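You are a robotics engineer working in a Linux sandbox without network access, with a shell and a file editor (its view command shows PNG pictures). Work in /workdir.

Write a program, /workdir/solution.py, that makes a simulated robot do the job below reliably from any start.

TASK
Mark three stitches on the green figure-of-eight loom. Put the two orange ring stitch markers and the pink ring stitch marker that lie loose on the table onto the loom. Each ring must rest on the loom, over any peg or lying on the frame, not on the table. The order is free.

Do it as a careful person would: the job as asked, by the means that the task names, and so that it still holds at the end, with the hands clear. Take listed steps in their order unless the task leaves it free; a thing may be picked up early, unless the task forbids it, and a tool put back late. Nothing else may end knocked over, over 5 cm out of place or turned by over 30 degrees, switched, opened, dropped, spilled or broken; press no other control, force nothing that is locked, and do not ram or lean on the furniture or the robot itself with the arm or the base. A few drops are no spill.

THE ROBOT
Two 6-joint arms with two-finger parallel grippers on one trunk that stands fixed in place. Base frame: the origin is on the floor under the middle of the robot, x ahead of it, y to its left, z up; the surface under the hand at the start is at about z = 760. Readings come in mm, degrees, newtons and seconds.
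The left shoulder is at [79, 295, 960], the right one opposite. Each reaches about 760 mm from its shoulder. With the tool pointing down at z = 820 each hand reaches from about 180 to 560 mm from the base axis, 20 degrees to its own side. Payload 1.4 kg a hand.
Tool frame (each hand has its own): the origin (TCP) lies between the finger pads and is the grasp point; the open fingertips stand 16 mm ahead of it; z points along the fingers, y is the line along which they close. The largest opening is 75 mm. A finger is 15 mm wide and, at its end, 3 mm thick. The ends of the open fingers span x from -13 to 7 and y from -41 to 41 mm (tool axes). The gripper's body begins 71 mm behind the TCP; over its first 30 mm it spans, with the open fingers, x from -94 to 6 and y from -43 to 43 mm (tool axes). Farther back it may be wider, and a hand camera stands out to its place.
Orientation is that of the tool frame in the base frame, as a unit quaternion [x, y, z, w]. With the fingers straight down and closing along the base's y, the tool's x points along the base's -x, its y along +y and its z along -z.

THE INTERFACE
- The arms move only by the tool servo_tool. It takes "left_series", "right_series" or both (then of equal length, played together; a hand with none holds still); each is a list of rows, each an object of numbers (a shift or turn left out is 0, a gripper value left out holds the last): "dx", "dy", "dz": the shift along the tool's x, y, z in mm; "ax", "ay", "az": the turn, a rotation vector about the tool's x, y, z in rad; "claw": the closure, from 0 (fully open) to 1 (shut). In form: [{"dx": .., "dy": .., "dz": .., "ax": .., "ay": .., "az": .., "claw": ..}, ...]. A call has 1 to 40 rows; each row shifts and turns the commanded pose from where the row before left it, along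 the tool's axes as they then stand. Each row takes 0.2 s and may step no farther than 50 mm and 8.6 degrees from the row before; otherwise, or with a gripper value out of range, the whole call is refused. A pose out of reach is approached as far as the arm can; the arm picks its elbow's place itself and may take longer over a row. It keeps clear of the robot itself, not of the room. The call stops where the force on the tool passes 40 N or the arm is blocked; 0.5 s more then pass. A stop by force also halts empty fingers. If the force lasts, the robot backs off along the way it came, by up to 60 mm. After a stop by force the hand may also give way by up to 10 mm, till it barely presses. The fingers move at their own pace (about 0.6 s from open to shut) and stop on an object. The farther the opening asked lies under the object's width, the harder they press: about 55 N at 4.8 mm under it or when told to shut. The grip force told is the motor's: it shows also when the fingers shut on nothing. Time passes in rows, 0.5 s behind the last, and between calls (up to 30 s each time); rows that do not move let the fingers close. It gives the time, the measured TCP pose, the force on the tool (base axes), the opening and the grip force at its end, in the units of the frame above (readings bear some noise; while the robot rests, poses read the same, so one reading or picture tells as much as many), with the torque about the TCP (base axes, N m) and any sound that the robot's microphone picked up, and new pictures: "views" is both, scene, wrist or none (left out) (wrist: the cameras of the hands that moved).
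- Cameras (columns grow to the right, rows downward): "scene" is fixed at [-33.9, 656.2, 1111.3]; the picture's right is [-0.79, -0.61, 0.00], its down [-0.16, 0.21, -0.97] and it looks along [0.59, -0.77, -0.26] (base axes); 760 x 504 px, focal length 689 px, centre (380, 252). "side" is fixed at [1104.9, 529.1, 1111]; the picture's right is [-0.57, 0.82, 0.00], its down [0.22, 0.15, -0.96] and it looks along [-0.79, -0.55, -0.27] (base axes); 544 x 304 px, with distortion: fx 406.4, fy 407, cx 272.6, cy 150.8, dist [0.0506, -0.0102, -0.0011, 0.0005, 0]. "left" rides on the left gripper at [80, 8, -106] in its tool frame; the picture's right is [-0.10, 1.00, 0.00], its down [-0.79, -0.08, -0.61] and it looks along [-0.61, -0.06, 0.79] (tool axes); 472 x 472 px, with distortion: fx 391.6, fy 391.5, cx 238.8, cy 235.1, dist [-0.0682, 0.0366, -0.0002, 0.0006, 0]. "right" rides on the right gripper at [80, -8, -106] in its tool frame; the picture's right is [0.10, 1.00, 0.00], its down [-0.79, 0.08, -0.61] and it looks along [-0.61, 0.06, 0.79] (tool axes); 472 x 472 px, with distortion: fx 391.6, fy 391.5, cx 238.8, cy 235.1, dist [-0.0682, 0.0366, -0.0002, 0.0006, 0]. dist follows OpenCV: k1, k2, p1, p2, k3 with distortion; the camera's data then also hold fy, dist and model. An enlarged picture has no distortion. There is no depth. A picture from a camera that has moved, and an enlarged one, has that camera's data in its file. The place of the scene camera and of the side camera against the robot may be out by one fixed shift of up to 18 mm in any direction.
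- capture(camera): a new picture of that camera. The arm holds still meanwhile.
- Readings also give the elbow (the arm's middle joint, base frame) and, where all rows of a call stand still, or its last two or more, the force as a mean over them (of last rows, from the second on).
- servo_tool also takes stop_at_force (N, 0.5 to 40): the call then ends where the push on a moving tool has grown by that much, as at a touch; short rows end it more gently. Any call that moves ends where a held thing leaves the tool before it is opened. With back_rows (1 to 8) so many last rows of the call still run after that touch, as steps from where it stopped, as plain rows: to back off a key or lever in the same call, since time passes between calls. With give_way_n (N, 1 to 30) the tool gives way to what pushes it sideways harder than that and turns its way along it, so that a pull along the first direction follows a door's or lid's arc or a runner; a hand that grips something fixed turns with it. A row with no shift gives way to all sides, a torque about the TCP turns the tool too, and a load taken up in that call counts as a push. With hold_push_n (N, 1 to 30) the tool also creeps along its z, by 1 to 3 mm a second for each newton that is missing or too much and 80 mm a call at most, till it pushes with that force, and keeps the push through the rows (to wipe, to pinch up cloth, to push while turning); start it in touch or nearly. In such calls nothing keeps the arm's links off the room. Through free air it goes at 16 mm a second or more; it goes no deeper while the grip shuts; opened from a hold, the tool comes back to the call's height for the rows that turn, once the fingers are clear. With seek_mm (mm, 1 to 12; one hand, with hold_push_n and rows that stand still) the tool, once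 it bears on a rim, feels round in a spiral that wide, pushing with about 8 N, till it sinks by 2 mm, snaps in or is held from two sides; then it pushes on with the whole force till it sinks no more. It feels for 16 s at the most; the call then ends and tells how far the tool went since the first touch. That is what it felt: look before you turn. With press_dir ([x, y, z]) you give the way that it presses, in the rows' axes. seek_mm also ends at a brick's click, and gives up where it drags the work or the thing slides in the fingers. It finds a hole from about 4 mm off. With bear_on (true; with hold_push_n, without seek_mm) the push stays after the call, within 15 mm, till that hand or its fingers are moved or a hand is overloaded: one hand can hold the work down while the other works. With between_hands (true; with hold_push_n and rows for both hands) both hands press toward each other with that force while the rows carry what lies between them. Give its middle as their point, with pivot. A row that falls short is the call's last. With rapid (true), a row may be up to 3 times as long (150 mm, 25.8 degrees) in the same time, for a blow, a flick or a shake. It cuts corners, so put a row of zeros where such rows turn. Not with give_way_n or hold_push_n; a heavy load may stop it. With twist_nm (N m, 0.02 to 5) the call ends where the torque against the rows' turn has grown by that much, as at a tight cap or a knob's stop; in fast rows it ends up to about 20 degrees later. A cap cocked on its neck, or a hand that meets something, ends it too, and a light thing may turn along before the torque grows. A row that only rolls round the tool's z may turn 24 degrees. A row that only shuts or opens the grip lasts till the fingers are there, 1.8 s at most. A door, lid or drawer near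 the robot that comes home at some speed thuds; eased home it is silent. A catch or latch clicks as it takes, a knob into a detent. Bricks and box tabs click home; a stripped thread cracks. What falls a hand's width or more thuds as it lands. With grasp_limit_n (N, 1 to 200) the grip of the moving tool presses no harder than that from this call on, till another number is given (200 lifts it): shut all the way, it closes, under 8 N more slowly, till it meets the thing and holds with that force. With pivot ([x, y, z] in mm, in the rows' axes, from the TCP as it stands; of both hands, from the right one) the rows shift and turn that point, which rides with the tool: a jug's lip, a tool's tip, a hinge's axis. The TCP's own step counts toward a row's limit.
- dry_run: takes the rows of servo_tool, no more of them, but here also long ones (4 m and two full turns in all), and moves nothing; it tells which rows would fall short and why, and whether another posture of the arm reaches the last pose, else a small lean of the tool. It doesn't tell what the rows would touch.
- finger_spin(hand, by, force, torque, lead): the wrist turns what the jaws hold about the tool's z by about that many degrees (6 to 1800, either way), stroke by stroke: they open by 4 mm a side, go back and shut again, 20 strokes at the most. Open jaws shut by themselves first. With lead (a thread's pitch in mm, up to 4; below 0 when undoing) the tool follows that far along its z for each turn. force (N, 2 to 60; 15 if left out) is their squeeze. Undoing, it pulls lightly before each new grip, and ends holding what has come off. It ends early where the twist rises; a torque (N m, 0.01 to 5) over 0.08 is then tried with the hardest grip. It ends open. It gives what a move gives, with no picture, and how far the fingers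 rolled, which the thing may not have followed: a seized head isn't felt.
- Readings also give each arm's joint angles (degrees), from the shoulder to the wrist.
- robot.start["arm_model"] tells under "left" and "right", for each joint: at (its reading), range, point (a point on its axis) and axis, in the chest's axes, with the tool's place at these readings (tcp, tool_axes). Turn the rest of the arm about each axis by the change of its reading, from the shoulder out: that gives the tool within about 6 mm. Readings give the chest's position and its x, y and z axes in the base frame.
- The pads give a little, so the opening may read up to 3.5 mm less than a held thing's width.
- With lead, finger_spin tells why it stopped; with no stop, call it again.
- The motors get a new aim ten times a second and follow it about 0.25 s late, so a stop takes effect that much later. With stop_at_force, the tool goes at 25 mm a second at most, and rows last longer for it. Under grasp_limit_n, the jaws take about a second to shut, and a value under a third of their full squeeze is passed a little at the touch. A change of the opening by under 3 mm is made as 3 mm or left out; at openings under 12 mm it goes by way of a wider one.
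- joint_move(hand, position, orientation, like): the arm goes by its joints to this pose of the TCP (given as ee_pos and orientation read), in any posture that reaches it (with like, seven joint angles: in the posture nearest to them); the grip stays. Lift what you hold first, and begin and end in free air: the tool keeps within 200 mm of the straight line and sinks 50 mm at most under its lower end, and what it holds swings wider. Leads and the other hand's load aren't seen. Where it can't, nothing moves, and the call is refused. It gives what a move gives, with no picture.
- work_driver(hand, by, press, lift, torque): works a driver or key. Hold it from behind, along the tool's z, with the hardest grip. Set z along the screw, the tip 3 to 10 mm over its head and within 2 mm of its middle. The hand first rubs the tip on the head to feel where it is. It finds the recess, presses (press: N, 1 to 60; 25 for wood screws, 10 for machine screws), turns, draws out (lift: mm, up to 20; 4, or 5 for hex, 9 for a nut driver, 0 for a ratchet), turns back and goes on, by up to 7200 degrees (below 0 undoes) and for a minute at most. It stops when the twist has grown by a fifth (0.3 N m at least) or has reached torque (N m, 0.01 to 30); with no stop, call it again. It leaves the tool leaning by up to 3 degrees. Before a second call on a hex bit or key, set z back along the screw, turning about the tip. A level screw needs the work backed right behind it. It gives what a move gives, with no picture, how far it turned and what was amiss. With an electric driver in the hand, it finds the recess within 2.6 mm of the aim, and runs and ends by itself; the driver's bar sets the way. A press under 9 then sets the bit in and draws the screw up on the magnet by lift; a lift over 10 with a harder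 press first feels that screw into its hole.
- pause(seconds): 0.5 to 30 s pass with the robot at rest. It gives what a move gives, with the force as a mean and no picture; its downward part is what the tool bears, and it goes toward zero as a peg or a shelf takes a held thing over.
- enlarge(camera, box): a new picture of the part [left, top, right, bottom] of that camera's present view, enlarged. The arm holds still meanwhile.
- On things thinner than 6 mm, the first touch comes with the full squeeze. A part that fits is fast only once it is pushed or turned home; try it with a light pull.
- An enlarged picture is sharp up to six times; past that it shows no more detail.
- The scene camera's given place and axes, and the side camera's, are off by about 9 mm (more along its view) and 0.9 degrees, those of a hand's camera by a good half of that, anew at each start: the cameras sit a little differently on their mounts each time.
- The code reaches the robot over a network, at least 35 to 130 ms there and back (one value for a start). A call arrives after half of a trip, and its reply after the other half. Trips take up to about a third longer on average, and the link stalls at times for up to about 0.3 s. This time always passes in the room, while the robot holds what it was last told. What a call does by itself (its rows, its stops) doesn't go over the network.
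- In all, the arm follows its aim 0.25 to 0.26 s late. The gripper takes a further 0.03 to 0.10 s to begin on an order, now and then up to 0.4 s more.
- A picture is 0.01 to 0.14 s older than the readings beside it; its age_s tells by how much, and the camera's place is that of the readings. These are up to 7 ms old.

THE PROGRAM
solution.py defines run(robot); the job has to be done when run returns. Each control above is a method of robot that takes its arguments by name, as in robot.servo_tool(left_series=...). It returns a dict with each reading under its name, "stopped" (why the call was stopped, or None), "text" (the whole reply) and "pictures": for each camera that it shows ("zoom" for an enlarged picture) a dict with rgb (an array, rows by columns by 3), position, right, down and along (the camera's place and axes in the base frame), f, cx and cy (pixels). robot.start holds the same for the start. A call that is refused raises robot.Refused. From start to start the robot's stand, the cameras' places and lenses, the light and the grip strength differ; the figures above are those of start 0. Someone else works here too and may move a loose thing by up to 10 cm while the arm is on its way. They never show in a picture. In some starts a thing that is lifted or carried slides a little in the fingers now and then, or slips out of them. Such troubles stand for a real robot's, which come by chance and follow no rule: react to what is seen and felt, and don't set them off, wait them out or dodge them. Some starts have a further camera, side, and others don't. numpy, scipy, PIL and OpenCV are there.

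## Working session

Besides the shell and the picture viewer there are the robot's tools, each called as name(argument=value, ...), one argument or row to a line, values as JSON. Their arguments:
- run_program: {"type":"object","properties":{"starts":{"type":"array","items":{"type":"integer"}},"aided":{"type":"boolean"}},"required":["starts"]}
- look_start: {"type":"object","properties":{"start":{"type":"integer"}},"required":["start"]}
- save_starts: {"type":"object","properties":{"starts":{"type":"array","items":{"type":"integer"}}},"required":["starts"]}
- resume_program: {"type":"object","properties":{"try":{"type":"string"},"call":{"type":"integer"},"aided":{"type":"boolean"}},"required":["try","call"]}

Start 0 reads:
t: 0.0
left_ee_pos: [382.3, 211.9, 950.8]
left_orientation: [0.0, 1.0, 0.001, 0.0]
left_force: [0.7, 0.0, 0.6]
left_wrist_torque: [0.01, -0.02, 0.0]
left_finger_gap: 75.0
left_grasp_force: 0.1
left_joint angles: [13.6, 23.5, 0.0, 82.8, 73.8, 90.1, 13.6]
left_elbow: [181.9, 271.0, 1202.0]
right_ee_pos: [260.5, -78.3, 1010.9]
right_orientation: [-0.001, 1.0, 0.004, -0.001]
right_force: [0.7, 0.3, 0.4]
right_wrist_torque: [-0.01, 0.02, -0.02]
right_finger_gap: 75.0
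right_grasp_force: 0.0
right_joint angles: [42.0, 12.9, 0.0, 83.2, 83.6, 89.6, 41.9]
right_elbow: [119.0, -247.1, 1216.8]
chest position: [-0.0, 0.2, 959.9]
chest axes: [[1.0, 0.0002, 0.0], [-0.0002, 1.0, 0.0], [0.0, 0.0, 1.0]]
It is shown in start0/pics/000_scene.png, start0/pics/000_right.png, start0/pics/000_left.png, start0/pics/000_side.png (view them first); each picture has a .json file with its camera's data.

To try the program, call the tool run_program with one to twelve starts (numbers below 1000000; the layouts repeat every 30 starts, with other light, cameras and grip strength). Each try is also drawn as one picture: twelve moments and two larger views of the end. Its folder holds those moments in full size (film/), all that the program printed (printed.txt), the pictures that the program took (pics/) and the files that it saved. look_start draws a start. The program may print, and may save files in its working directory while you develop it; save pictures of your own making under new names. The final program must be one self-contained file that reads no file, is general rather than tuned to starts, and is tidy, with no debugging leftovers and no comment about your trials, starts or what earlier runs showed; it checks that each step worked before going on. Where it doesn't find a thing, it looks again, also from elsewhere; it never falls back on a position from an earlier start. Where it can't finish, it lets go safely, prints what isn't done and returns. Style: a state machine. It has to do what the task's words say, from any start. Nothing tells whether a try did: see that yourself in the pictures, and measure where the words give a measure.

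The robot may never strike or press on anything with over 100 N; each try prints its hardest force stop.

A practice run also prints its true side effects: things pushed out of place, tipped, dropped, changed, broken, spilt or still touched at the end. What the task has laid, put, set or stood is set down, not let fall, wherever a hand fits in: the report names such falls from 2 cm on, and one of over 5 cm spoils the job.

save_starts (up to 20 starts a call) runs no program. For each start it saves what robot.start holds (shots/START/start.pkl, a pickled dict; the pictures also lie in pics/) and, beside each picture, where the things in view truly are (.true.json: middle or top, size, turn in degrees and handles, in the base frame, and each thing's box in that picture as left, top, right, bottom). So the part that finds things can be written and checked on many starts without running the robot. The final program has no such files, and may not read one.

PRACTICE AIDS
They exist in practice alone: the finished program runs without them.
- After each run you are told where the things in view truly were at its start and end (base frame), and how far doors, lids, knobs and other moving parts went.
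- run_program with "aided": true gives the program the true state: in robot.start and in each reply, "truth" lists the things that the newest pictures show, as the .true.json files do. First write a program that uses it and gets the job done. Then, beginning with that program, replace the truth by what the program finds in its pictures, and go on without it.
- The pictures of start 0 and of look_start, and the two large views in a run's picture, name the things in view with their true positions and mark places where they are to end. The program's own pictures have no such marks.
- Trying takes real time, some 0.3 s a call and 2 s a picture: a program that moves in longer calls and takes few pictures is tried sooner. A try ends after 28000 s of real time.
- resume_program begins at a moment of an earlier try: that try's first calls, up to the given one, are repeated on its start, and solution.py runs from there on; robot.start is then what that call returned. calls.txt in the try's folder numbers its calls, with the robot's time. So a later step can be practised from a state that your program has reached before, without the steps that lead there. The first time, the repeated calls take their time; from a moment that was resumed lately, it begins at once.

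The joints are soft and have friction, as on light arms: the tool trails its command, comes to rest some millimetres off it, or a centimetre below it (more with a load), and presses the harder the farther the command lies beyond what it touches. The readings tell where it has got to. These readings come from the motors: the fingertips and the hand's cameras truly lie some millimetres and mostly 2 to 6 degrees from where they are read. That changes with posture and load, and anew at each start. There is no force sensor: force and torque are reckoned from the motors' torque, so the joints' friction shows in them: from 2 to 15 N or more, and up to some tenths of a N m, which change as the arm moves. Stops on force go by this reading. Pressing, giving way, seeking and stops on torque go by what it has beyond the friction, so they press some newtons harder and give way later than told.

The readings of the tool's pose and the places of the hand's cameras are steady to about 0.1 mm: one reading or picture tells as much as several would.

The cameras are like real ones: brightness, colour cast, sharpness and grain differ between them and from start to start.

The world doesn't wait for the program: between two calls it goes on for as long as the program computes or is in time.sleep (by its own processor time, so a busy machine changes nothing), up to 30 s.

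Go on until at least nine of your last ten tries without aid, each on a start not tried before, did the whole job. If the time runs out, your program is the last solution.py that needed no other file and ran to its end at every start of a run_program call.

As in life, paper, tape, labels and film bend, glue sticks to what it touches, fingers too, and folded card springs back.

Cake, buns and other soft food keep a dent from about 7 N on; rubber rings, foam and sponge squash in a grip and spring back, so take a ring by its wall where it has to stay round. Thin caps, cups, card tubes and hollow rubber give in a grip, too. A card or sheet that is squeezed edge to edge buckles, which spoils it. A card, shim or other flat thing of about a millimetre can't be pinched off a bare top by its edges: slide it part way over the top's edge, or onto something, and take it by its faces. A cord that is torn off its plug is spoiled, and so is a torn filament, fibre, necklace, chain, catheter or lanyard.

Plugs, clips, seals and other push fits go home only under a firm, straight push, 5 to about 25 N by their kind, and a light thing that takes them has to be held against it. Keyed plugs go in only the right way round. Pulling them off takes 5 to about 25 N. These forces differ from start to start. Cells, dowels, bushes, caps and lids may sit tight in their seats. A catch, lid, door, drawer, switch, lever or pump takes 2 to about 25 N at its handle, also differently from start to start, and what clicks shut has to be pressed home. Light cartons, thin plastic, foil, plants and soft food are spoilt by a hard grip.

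```bash
cd /workdir && ls -laR . | head -50 && cat start0/pics/*.json && nproc && free -g && python3 -c "import cv2, scipy, numpy; print(cv2.__version__, scipy.__version__, numpy.__version__)"; pip list 2>/dev/null
```

```text
.:
total 16
drwxr-xr-x  4 agent agent 4096 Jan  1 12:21 .
drwxr-xr-x 22 root  root  4096 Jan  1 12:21 ..
drwxr-xr-x  2 agent agent 4096 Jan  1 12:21 pics
drwxr-xr-x  3 agent agent 4096 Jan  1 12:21 start0

./pics:
total 8
drwxr-xr-x 2 agent agent 4096 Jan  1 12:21 .
drwxr-xr-x 4 agent agent 4096 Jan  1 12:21 ..

./start0:
total 12
drwxr-xr-x 3 agent agent 4096 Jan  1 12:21 .
drwxr-xr-x 4 agent agent 4096 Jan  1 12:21 ..
drwxr-xr-x 2 agent agent 4096 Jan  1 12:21 pics

./start0/pics:
total 1420
drwxr-xr-x 2 agent agent   4096 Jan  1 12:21 .
drwxr-xr-x 3 agent agent   4096 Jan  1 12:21 ..
-rw-r--r-- 1 agent agent    276 Jan  1  1970 000_left.json
-rw-r--r-- 1 agent agent 327360 Jan  1  1970 000_left.png
-rw-r--r-- 1 agent agent    274 Jan  1  1970 000_right.json
-rw-r--r-- 1 agent agent 268353 Jan  1  1970 000_right.png
-rw-r--r-- 1 agent agent    196 Jan  1  1970 000_scene.json
-rw-r--r-- 1 agent agent 598886 Jan  1  1970 000_scene.png
-rw-r--r-- 1 agent agent    275 Jan  1  1970 000_side.json
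-rw-r--r-- 1 agent agent 225883 Jan  1  1970 000_side.png
{"position": [303.3, 220.9, 1058.1], "right": [0.0979, 0.9952, 0.0019], "down": [0.7876, -0.0787, 0.6112], "along": [0.6084, -0.0584, -0.7915], "f": 391.6, "cx": 238.8, "cy": 235.1, "fy": 391.5, "dist": [-0.0682, 0.0366, -0.0002, 0.0006, 0], "model": "radial", "age_s": 0.028}{"position": [181.8, -87.3, 1117.5], "right": [-0.0987, 0.995, 0.0089], "down": [0.7881, 0.0727, 0.6113], "along": [0.6076, 0.0674, -0.7914], "f": 391.6, "cx": 238.8, "cy": 235.1, "fy": 391.5, "dist": [-0.0682, 0.0366, -0.0002, 0.0006, 0], "model": "radial", "age_s": 0.045}{"position": [-33.9, 656.2, 1111.3], "right": [-0.7939, -0.608, 0.0], "down": [-0.1588, 0.2074, -0.9653], "along": [0.5869, -0.7663, -0.2612], "f": 689.2, "cx": 380.0, "cy": 252.0, "age_s": 0.058}{"position": [1104.9, 529.1, 1111.0], "right": [-0.572, 0.8203, 0.0], "down": [0.2219, 0.1547, -0.9627], "along": [-0.7897, -0.5506, -0.2705], "f": 406.4, "cx": 272.6, "cy": 150.8, "fy": 407.0, "dist": [0.0506, -0.0102, -0.0011, 0.0005, 0], "model": "radial", "age_s": 0.074}2
               total        used        free      shared  buff/cache   available
Mem:               3           0           3           0           0           3
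Swap:              0           0           0
4.12.0 1.16.1 2.3.5
```

View /workdir/start0/pics/000_scene.png

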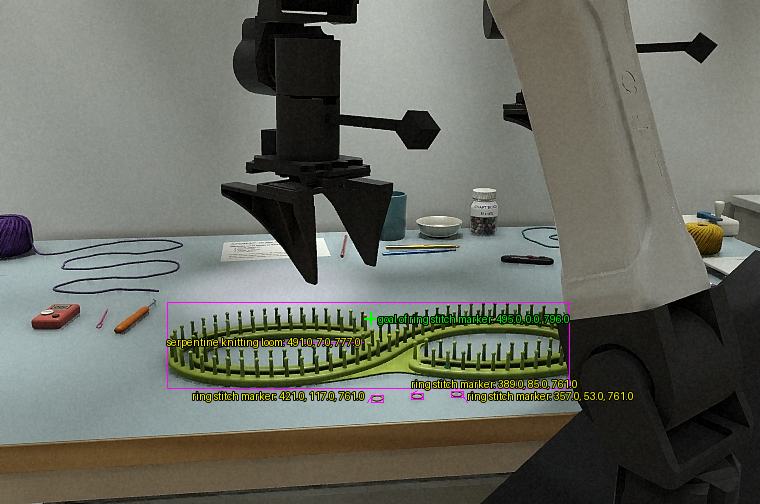

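View /workdir/start0/pics/000_right.png

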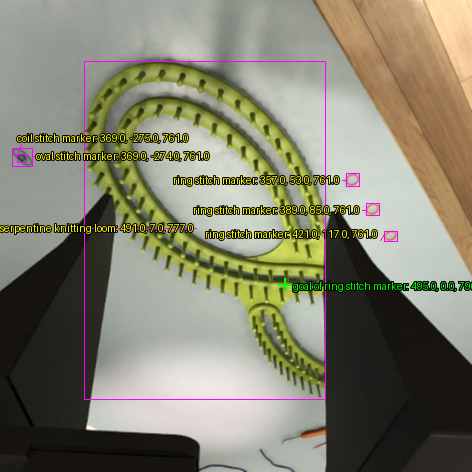

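View /workdir/start0/pics/000_left.png

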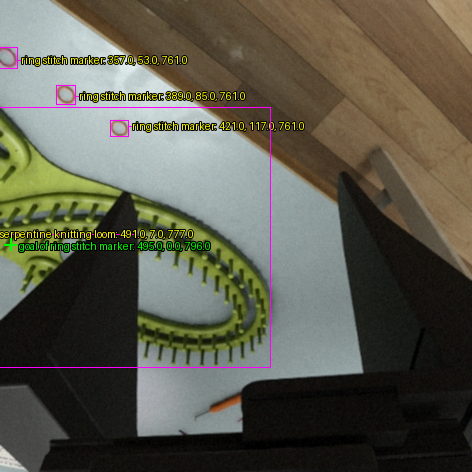

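View /workdir/start0/pics/000_side.png

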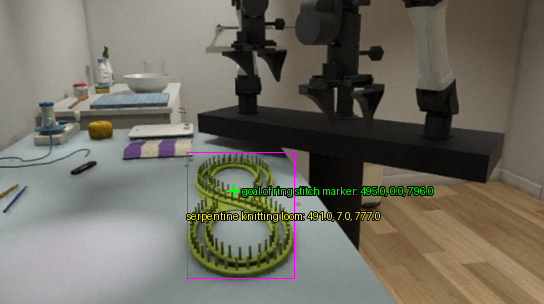

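save_starts(
  starts=[0,1,2,3,4,5,6,7,8,9,10,11,12,13,14,15,16,17,18,19],
)

```text
shots/0: start.pkl, pics/000_scene.true.json, pics/000_right.true.json, pics/000_left.true.json, pics/000_side.true.json
shots/1: start.pkl, pics/000_scene.true.json, pics/000_right.true.json, pics/000_left.true.json, pics/000_side.true.json
shots/2: start.pkl, pics/000_scene.true.json, pics/000_right.true.json, pics/000_left.true.json, pics/000_side.true.json
shots/3: start.pkl, pics/000_scene.true.json, pics/000_right.true.json, pics/000_left.true.json, pics/000_side.true.json
shots/4: start.pkl, pics/000_scene.true.json, pics/000_right.true.json, pics/000_left.true.json, pics/000_side.true.json
shots/5: start.pkl, pics/000_scene.true.json, pics/000_right.true.json, pics/000_left.true.json, pics/000_side.true.json
shots/6: start.pkl, pics/000_scene.true.json, pics/000_right.true.json, pics/000_left.true.json, pics/000_side.true.json
shots/7: start.pkl, pics/000_scene.true.json, pics/000_right.true.json, pics/000_left.true.json, pics/000_side.true.json
shots/8: start.pkl, pics/000_scene.true.json, pics/000_right.true.json, pics/000_left.true.json, pics/000_side.true.json
shots/9: start.pkl, pics/000_scene.true.json, pics/000_right.true.json, pics/000_left.true.json, pics/000_side.true.json
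shots/10: start.pkl, pics/000_scene.true.json, pics/000_right.true.json, pics/000_left.true.json, pics/000_side.true.json
shots/11: start.pkl, pics/000_scene.true.json, pics/000_right.true.json, pics/000_left.true.json, pics/000_side.true.json
shots/12: start.pkl, pics/000_scene.true.json, pics/000_right.true.json, pics/000_left.true.json, pics/000_side.true.json
shots/13: start.pkl, pics/000_scene.true.json, pics/000_right.true.json, pics/000_left.true.json, pics/000_side.true.json
shots/14: start.pkl, pics/000_scene.true.json, pics/000_right.true.json, pics/000_left.true.json, pics/000_side.true.json
shots/15: start.pkl, pics/000_scene.true.json, pics/000_right.true.json, pics/000_left.true.json, pics/000_side.true.json
shots/16: start.pkl, pics/000_scene.true.json, pics/000_right.true.json, pics/000_left.true.json, pics/000_side.true.json
shots/17: start.pkl, pics/000_scene.true.json, pics/000_right.true.json, pics/000_left.true.json, pics/000_side.true.json
shots/18: start.pkl, pics/000_scene.true.json, pics/000_right.true.json, pics/000_left.true.json, pics/000_side.true.json
shots/19: start.pkl, pics/000_scene.true.json, pics/000_right.true.json, pics/000_left.true.json, pics/000_side.true.json
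```

```bash
cd /workdir && ls shots/0 shots/0/pics; cat shots/0/pics/000_scene.true.json; echo; cat shots/0/pics/000_right.true.json; echo; python3 -c "
import pickle,numpy as np
d=pickle.load(open('shots/0/start.pkl','rb'))
for k,v in d.items():
    if k=='pictures':
        for c,p in v.items():
            print(c,{a:(b if a!='rgb' else b.shape) for a,b in p.items()})
    else: print(k,repr(v))
"
```

```text
shots/0:
pics
start.pkl

shots/0/pics:
000_left.json
000_left.png
000_left.true.json
000_right.json
000_right.png
000_right.true.json
000_scene.json
000_scene.png
000_scene.true.json
000_side.json
000_side.png
000_side.true.json
{"time_s": 0.0, "things": [{"name": "ring stitch marker", "centre": [421.0, 117.0, 761.0], "size": [15.0, 15.0, 2.0], "yaw": -135.0, "tilt": 0, "foot_top_z": [760.0, 762.0], "box": [371, 395, 383, 402]}, {"name": "serpentine knitting loom", "centre": [491.0, 7.0, 777.0], "size": [543.0, 283.0, 34.0], "yaw": -155.0, "tilt": 0, "foot_top_z": [760.0, 795.0], "box": [167, 302, 569, 388]}, {"name": "ring stitch marker", "centre": [357.0, 53.0, 761.0], "size": [15.0, 15.0, 2.0], "yaw": -135.0, "tilt": 0, "foot_top_z": [760.0, 762.0], "box": [451, 391, 463, 397]}, {"name": "ring stitch marker", "centre": [389.0, 85.0, 761.0], "size": [15.0, 15.0, 2.0], "yaw": -135.0, "tilt": 0, "foot_top_z": [760.0, 762.0], "box": [411, 393, 423, 399]}, {"name": "oval stitch marker", "centre": [369.0, -274.0, 761.0], "size": [22.0, 12.0, 1.0], "yaw": -138.0, "tilt": 0, "foot_top_z": [760.0, 761.0]}, {"name": "coil stitch marker", "centre": [369.0, -275.0, 761.0], "size": [9.0, 9.0, 3.0], "yaw": -135.0, "tilt": 0, "foot_top_z": [760.0, 762.0]}]}
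{"time_s": 0.0, "things": [{"name": "ring stitch marker", "centre": [421.0, 117.0, 761.0], "size": [15.0, 15.0, 2.0], "yaw": -135.0, "tilt": 0, "foot_top_z": [760.0, 762.0], "box": [384, 231, 397, 241]}, {"name": "serpentine knitting loom", "centre": [491.0, 7.0, 777.0], "size": [543.0, 283.0, 34.0], "yaw": -155.0, "tilt": 0, "foot_top_z": [760.0, 795.0], "box": [84, 61, 325, 399]}, {"name": "ring stitch marker", "centre": [357.0, 53.0, 761.0], "size": [15.0, 15.0, 2.0], "yaw": -135.0, "tilt": 0, "foot_top_z": [760.0, 762.0], "box": [346, 173, 359, 186]}, {"name": "ring stitch marker", "centre": [389.0, 85.0, 761.0], "size": [15.0, 15.0, 2.0], "yaw": -135.0, "tilt": 0, "foot_top_z": [760.0, 762.0], "box": [366, 203, 379, 215]}, {"name": "oval stitch marker", "centre": [369.0, -274.0, 761.0], "size": [22.0, 12.0, 1.0], "yaw": -138.0, "tilt": 0, "foot_top_z": [760.0, 761.0], "box": [12, 148, 32, 166]}, {"name": "coil stitch marker", "centre": [369.0, -275.0, 761.0], "size": [9.0, 9.0, 3.0], "yaw": -135.0, "tilt": 0, "foot_top_z": [760.0, 762.0], "box": [17, 154, 26, 162]}]}
stopped None
text 't: 0.0\nleft_ee_pos: [382.3, 211.9, 950.8]\nleft_orientation: [0.0, 1.0, 0.001, 0.0]\nleft_force: [0.7, 0.0, 0.6]\nleft_wrist_torque: [0.01, -0.02, 0.0]\nleft_finger_gap: 75.0\nleft_grasp_force: 0.1\nleft_joint angles: [13.6, 23.5, 0.0, 82.8, 73.8, 90.1, 13.6]\nleft_elbow: [181.9, 271.0, 1202.0]\nright_ee_pos: [260.5, -78.3, 1010.9]\nright_orientation: [-0.001, 1.0, 0.004, -0.001]\nright_force: [0.7, 0.3, 0.4]\nright_wrist_torque: [-0.01, 0.02, -0.02]\nright_finger_gap: 75.0\nright_grasp_force: 0.0\nright_joint angles: [42.0, 12.9, 0.0, 83.2, 83.6, 89.6, 41.9]\nright_elbow: [119.0, -247.1, 1216.8]\nchest position: [-0.0, 0.2, 959.9]\nchest axes: [[1.0, 0.0002, 0.0], [-0.0002, 1.0, 0.0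], [0.0, 0.0, 1.0]]'
t 0.0
left_ee_pos [382.3, 211.9, 950.8]
left_orientation [0.0, 1.0, 0.001, 0.0]
left_force [0.7, 0.0, 0.6]
left_wrist_torque [0.01, -0.02, 0.0]
left_finger_gap 75.0
left_grasp_force 0.1
left_joint angles [13.6, 23.5, 0.0, 82.8, 73.8, 90.1, 13.6]
left_elbow [181.9, 271.0, 1202.0]
right_ee_pos [260.5, -78.3, 1010.9]
right_orientation [-0.001, 1.0, 0.004, -0.001]
right_force [0.7, 0.3, 0.4]
right_wrist_torque [-0.01, 0.02, -0.02]
right_finger_gap 75.0
right_grasp_force 0.0
right_joint angles [42.0, 12.9, 0.0, 83.2, 83.6, 89.6, 41.9]
right_elbow [119.0, -247.1, 1216.8]
chest position [-0.0, 0.2, 959.9]
chest axes [[1.0, 0.0002, 0.0], [-0.0002, 1.0, 0.0], [0.0, 0.0, 1.0]]
scene {'position': array([ -33.9,  656.2, 1111.3]), 'right': array([-0.7939, -0.608 ,  0.    ]), 'down': array([-0.1588,  0.2074, -0.9653]), 'along': array([ 0.5869, -0.7663, -0.2612]), 'f': 689.2, 'cx': 380.0, 'cy': 252.0, 'age_s': 0.058, 'rgb': (504, 760, 3)}
right {'position': array([ 181.8,  -87.3, 1117.5]), 'right': array([-0.0987,  0.995 ,  0.0089]), 'down': array([0.7881, 0.0727, 0.6113]), 'along': array([ 0.6076,  0.0674, -0.7914]), 'f': 391.6, 'cx': 238.8, 'cy': 235.1, 'fy': 391.5, 'dist': array([-0.0682,  0.0366, -0.0002,  0.0006,  0.    ]), 'model': 'radial', 'age_s': 0.045, 'rgb': (472, 472, 3)}
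left {'position': array([ 303.3,  220.9, 1058.1]), 'right': array([0.0979, 0.9952, 0.0019]), 'down': array([ 0.7876, -0.0787,  0.6112]), 'along': array([ 0.6084, -0.0584, -0.7915]), 'f': 391.6, 'cx': 238.8, 'cy': 235.1, 'fy': 391.5, 'dist': array([-0.0682,  0.0366, -0.0002,  0.0006,  0.    ]), 'model': 'radial', 'age_s': 0.028, 'rgb': (472, 472, 3)}
side {'position': array([1104.9,  529.1, 1111. ]), 'right': array([-0.572 ,  0.8203,  0.    ]), 'down': array([ 0.2219,  0.1547, -0.9627]), 'along': array([-0.7897, -0.5506, -0.2705]), 'f': 406.4, 'cx': 272.6, 'cy': 150.8, 'fy': 407.0, 'dist': array([ 0.0506, -0.0102, -0.0011,  0.0005,  0.    ]), 'model': 'radial', 'age_s': 0.074, 'rgb': (304, 544, 3)}
arm_model {'left': {'at': [13.62, 23.46, 0.0, 82.77, 73.8, 90.12, 13.62], 'range': [[-148.0, 173.0], [-88.0, 118.0], [0.0, 0.0], [2.0, 175.0], [-88.0, 88.0], [2.0, 178.0], [-118.0, 118.0]], 'point': [[60.0, 300.0, -40.9], [79.4, 295.3, 0.0], [79.4, 295.3, 0.0], [181.6, 270.5, 242.2], [426.5, 211.2, 231.3], [464.9, 201.9, 157.3], [426.5, 211.3, 122.0]], 'axis': [[0.0, 0.0, -1.0], [0.2354, 0.9719, 0.0], [0.0, 0.0, 0.0], [0.2354, 0.9719, 0.0], [0.2354, 0.9719, 0.0], [0.9719, -0.2354, -0.0006], [0.0001, -0.0022, 1.0]], 'slides': [False, False, False, False, False, False, False], 'tcp': [382.5, 211.6, -9.0], 'tool_axes': [[-1.0, -0.0001, 0.0001], [-0.0001, 1.0, 0.0022], [-0.0001, 0.0022, -1.0]]}, 'right': {'at': [42.0, 12.87, 0.0, 83.21, 83.62, 89.57, 41.91], 'range': [[-148.0, 173.0], [-88.0, 118.0], [0.0, 0.0], [2.0, 175.0], [-88.0, 88.0], [2.0, 178.0], [-118.0, 118.0]], 'point': [[60.0, -300.0, -40.9], [74.8, -286.6, 0.0], [74.8, -286.6, 0.0], [118.5, -247.3, 257.4], [304.3, -80.0, 291.1], [334.0, -53.3, 217.3], [304.6, -79.4, 181.8]], 'axis': [[0.0, 0.0, 1.0], [-0.6691, 0.7432,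 0.0], [0.0, 0.0, 0.0], [-0.6691, 0.7432, 0.0], [-0.6691, 0.7432, 0.0], [-0.7432, -0.6691, -0.0052], [-0.0012, 0.009, -1.0]], 'slides': [False, False, False, False, False, False, False], 'tcp': [260.4, -78.3, 50.8], 'tool_axes': [[-1.0, -0.0015, 0.0012], [-0.0015, 1.0, 0.009], [-0.0012, 0.009, -1.0]]}}
```

save_starts(
  starts=[20,21,22,23,24,25,26,27,28,29],
)

```text
shots/20: start.pkl, pics/000_scene.true.json, pics/000_right.true.json, pics/000_left.true.json, pics/000_side.true.json
shots/21: start.pkl, pics/000_scene.true.json, pics/000_right.true.json, pics/000_left.true.json, pics/000_side.true.json
shots/22: start.pkl, pics/000_scene.true.json, pics/000_right.true.json, pics/000_left.true.json, pics/000_side.true.json
shots/23: start.pkl, pics/000_scene.true.json, pics/000_right.true.json, pics/000_left.true.json, pics/000_side.true.json
shots/24: start.pkl, pics/000_scene.true.json, pics/000_right.true.json, pics/000_left.true.json, pics/000_side.true.json
shots/25: start.pkl, pics/000_scene.true.json, pics/000_right.true.json, pics/000_left.true.json, pics/000_side.true.json
shots/26: start.pkl, pics/000_scene.true.json, pics/000_right.true.json, pics/000_left.true.json, pics/000_side.true.json
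shots/27: start.pkl, pics/000_scene.true.json, pics/000_right.true.json, pics/000_left.true.json, pics/000_side.true.json
shots/28: start.pkl, pics/000_scene.true.json, pics/000_right.true.json, pics/000_left.true.json, pics/000_side.true.json
shots/29: start.pkl, pics/000_scene.true.json, pics/000_right.true.json, pics/000_left.true.json, pics/000_side.true.json
```

```bash
cd /workdir && python3 -c "
import pickle,json,glob,numpy as np
for s in range(30):
    try: d=pickle.load(open(f'shots/{s}/start.pkl','rb'))
    except Exception as e: continue
    th={}
    for f in glob.glob(f'shots/{s}/pics/*.true.json'):
        for t in json.load(open(f))['things']:
            th[(t['name'],tuple(t['centre']))]=t
    print(s,list(d['pictures']),d['left_ee_pos'],d['right_ee_pos'],d['chest position'], d['left_orientation'], d['right_orientation'])
    for k,t in sorted(th.items()): print('    ',t['name'],t['centre'],t['size'],t['yaw'],t['foot_top_z'])
"
```

```text
0 ['scene', 'right', 'left', 'side'] [382.3, 211.9, 950.8] [260.5, -78.3, 1010.9] [-0.0, 0.2, 959.9] [0.0, 1.0, 0.001, 0.0] [-0.001, 1.0, 0.004, -0.001]
     coil stitch marker [369.0, -275.0, 761.0] [9.0, 9.0, 3.0] -135.0 [760.0, 762.0]
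     oval stitch marker [369.0, -274.0, 761.0] [22.0, 12.0, 1.0] -138.0 [760.0, 761.0]
     ring stitch marker [357.0, 53.0, 761.0] [15.0, 15.0, 2.0] -135.0 [760.0, 762.0]
     ring stitch marker [389.0, 85.0, 761.0] [15.0, 15.0, 2.0] -135.0 [760.0, 762.0]
     ring stitch marker [421.0, 117.0, 761.0] [15.0, 15.0, 2.0] -135.0 [760.0, 762.0]
     serpentine knitting loom [491.0, 7.0, 777.0] [543.0, 283.0, 34.0] -155.0 [760.0, 795.0]
1 ['scene', 'right', 'left', 'side'] [355.8, 168.8, 951.4] [305.8, -126.3, 950.7] [-0.2, -0.0, 959.9] [0.001, 1.0, -0.005, 0.001] [-0.003, 1.0, -0.001, -0.006]
     coil stitch marker [392.0, -51.0, 772.0] [10.0, 10.0, 3.0] -155.0 [770.0, 774.0]
     ring stitch marker [357.0, -18.0, 761.0] [15.0, 15.0, 2.0] -135.0 [760.0, 762.0]
     ring stitch marker [389.0, 14.0, 761.0] [15.0, 15.0, 2.0] -135.0 [760.0, 762.0]
     ring stitch marker [421.0, 46.0, 761.0] [15.0, 15.0, 2.0] -135.0 [760.0, 762.0]
     serpentine knitting loom [491.0, -64.0, 777.0] [543.0, 283.0, 34.0] -155.0 [760.0, 795.0]
2 ['scene', 'right', 'left', 'side'] [346.0, 194.1, 951.6] [303.6, -136.5, 992.3] [0.1, 0.1, 960.0] [0.001, 1.0, 0.0, 0.008] [-0.002, 1.0, 0.005, 0.0]
     coil stitch marker [404.0, -310.0, 761.0] [9.0, 9.0, 3.0] -135.0 [760.0, 762.0]
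     coil stitch marker [427.0, -15.0, 772.0] [10.0, 10.0, 3.0] -155.0 [770.0, 774.0]Traceback (most recent call last):
  File "<string>", line 11, in <module>
    for k,t in sorted(th.items()): print('    ',t['name'],t['centre'],t['size'],t['yaw'],t['foot_top_z'])
                                                                      ~^^^^^^^^
KeyError: 'size'
```

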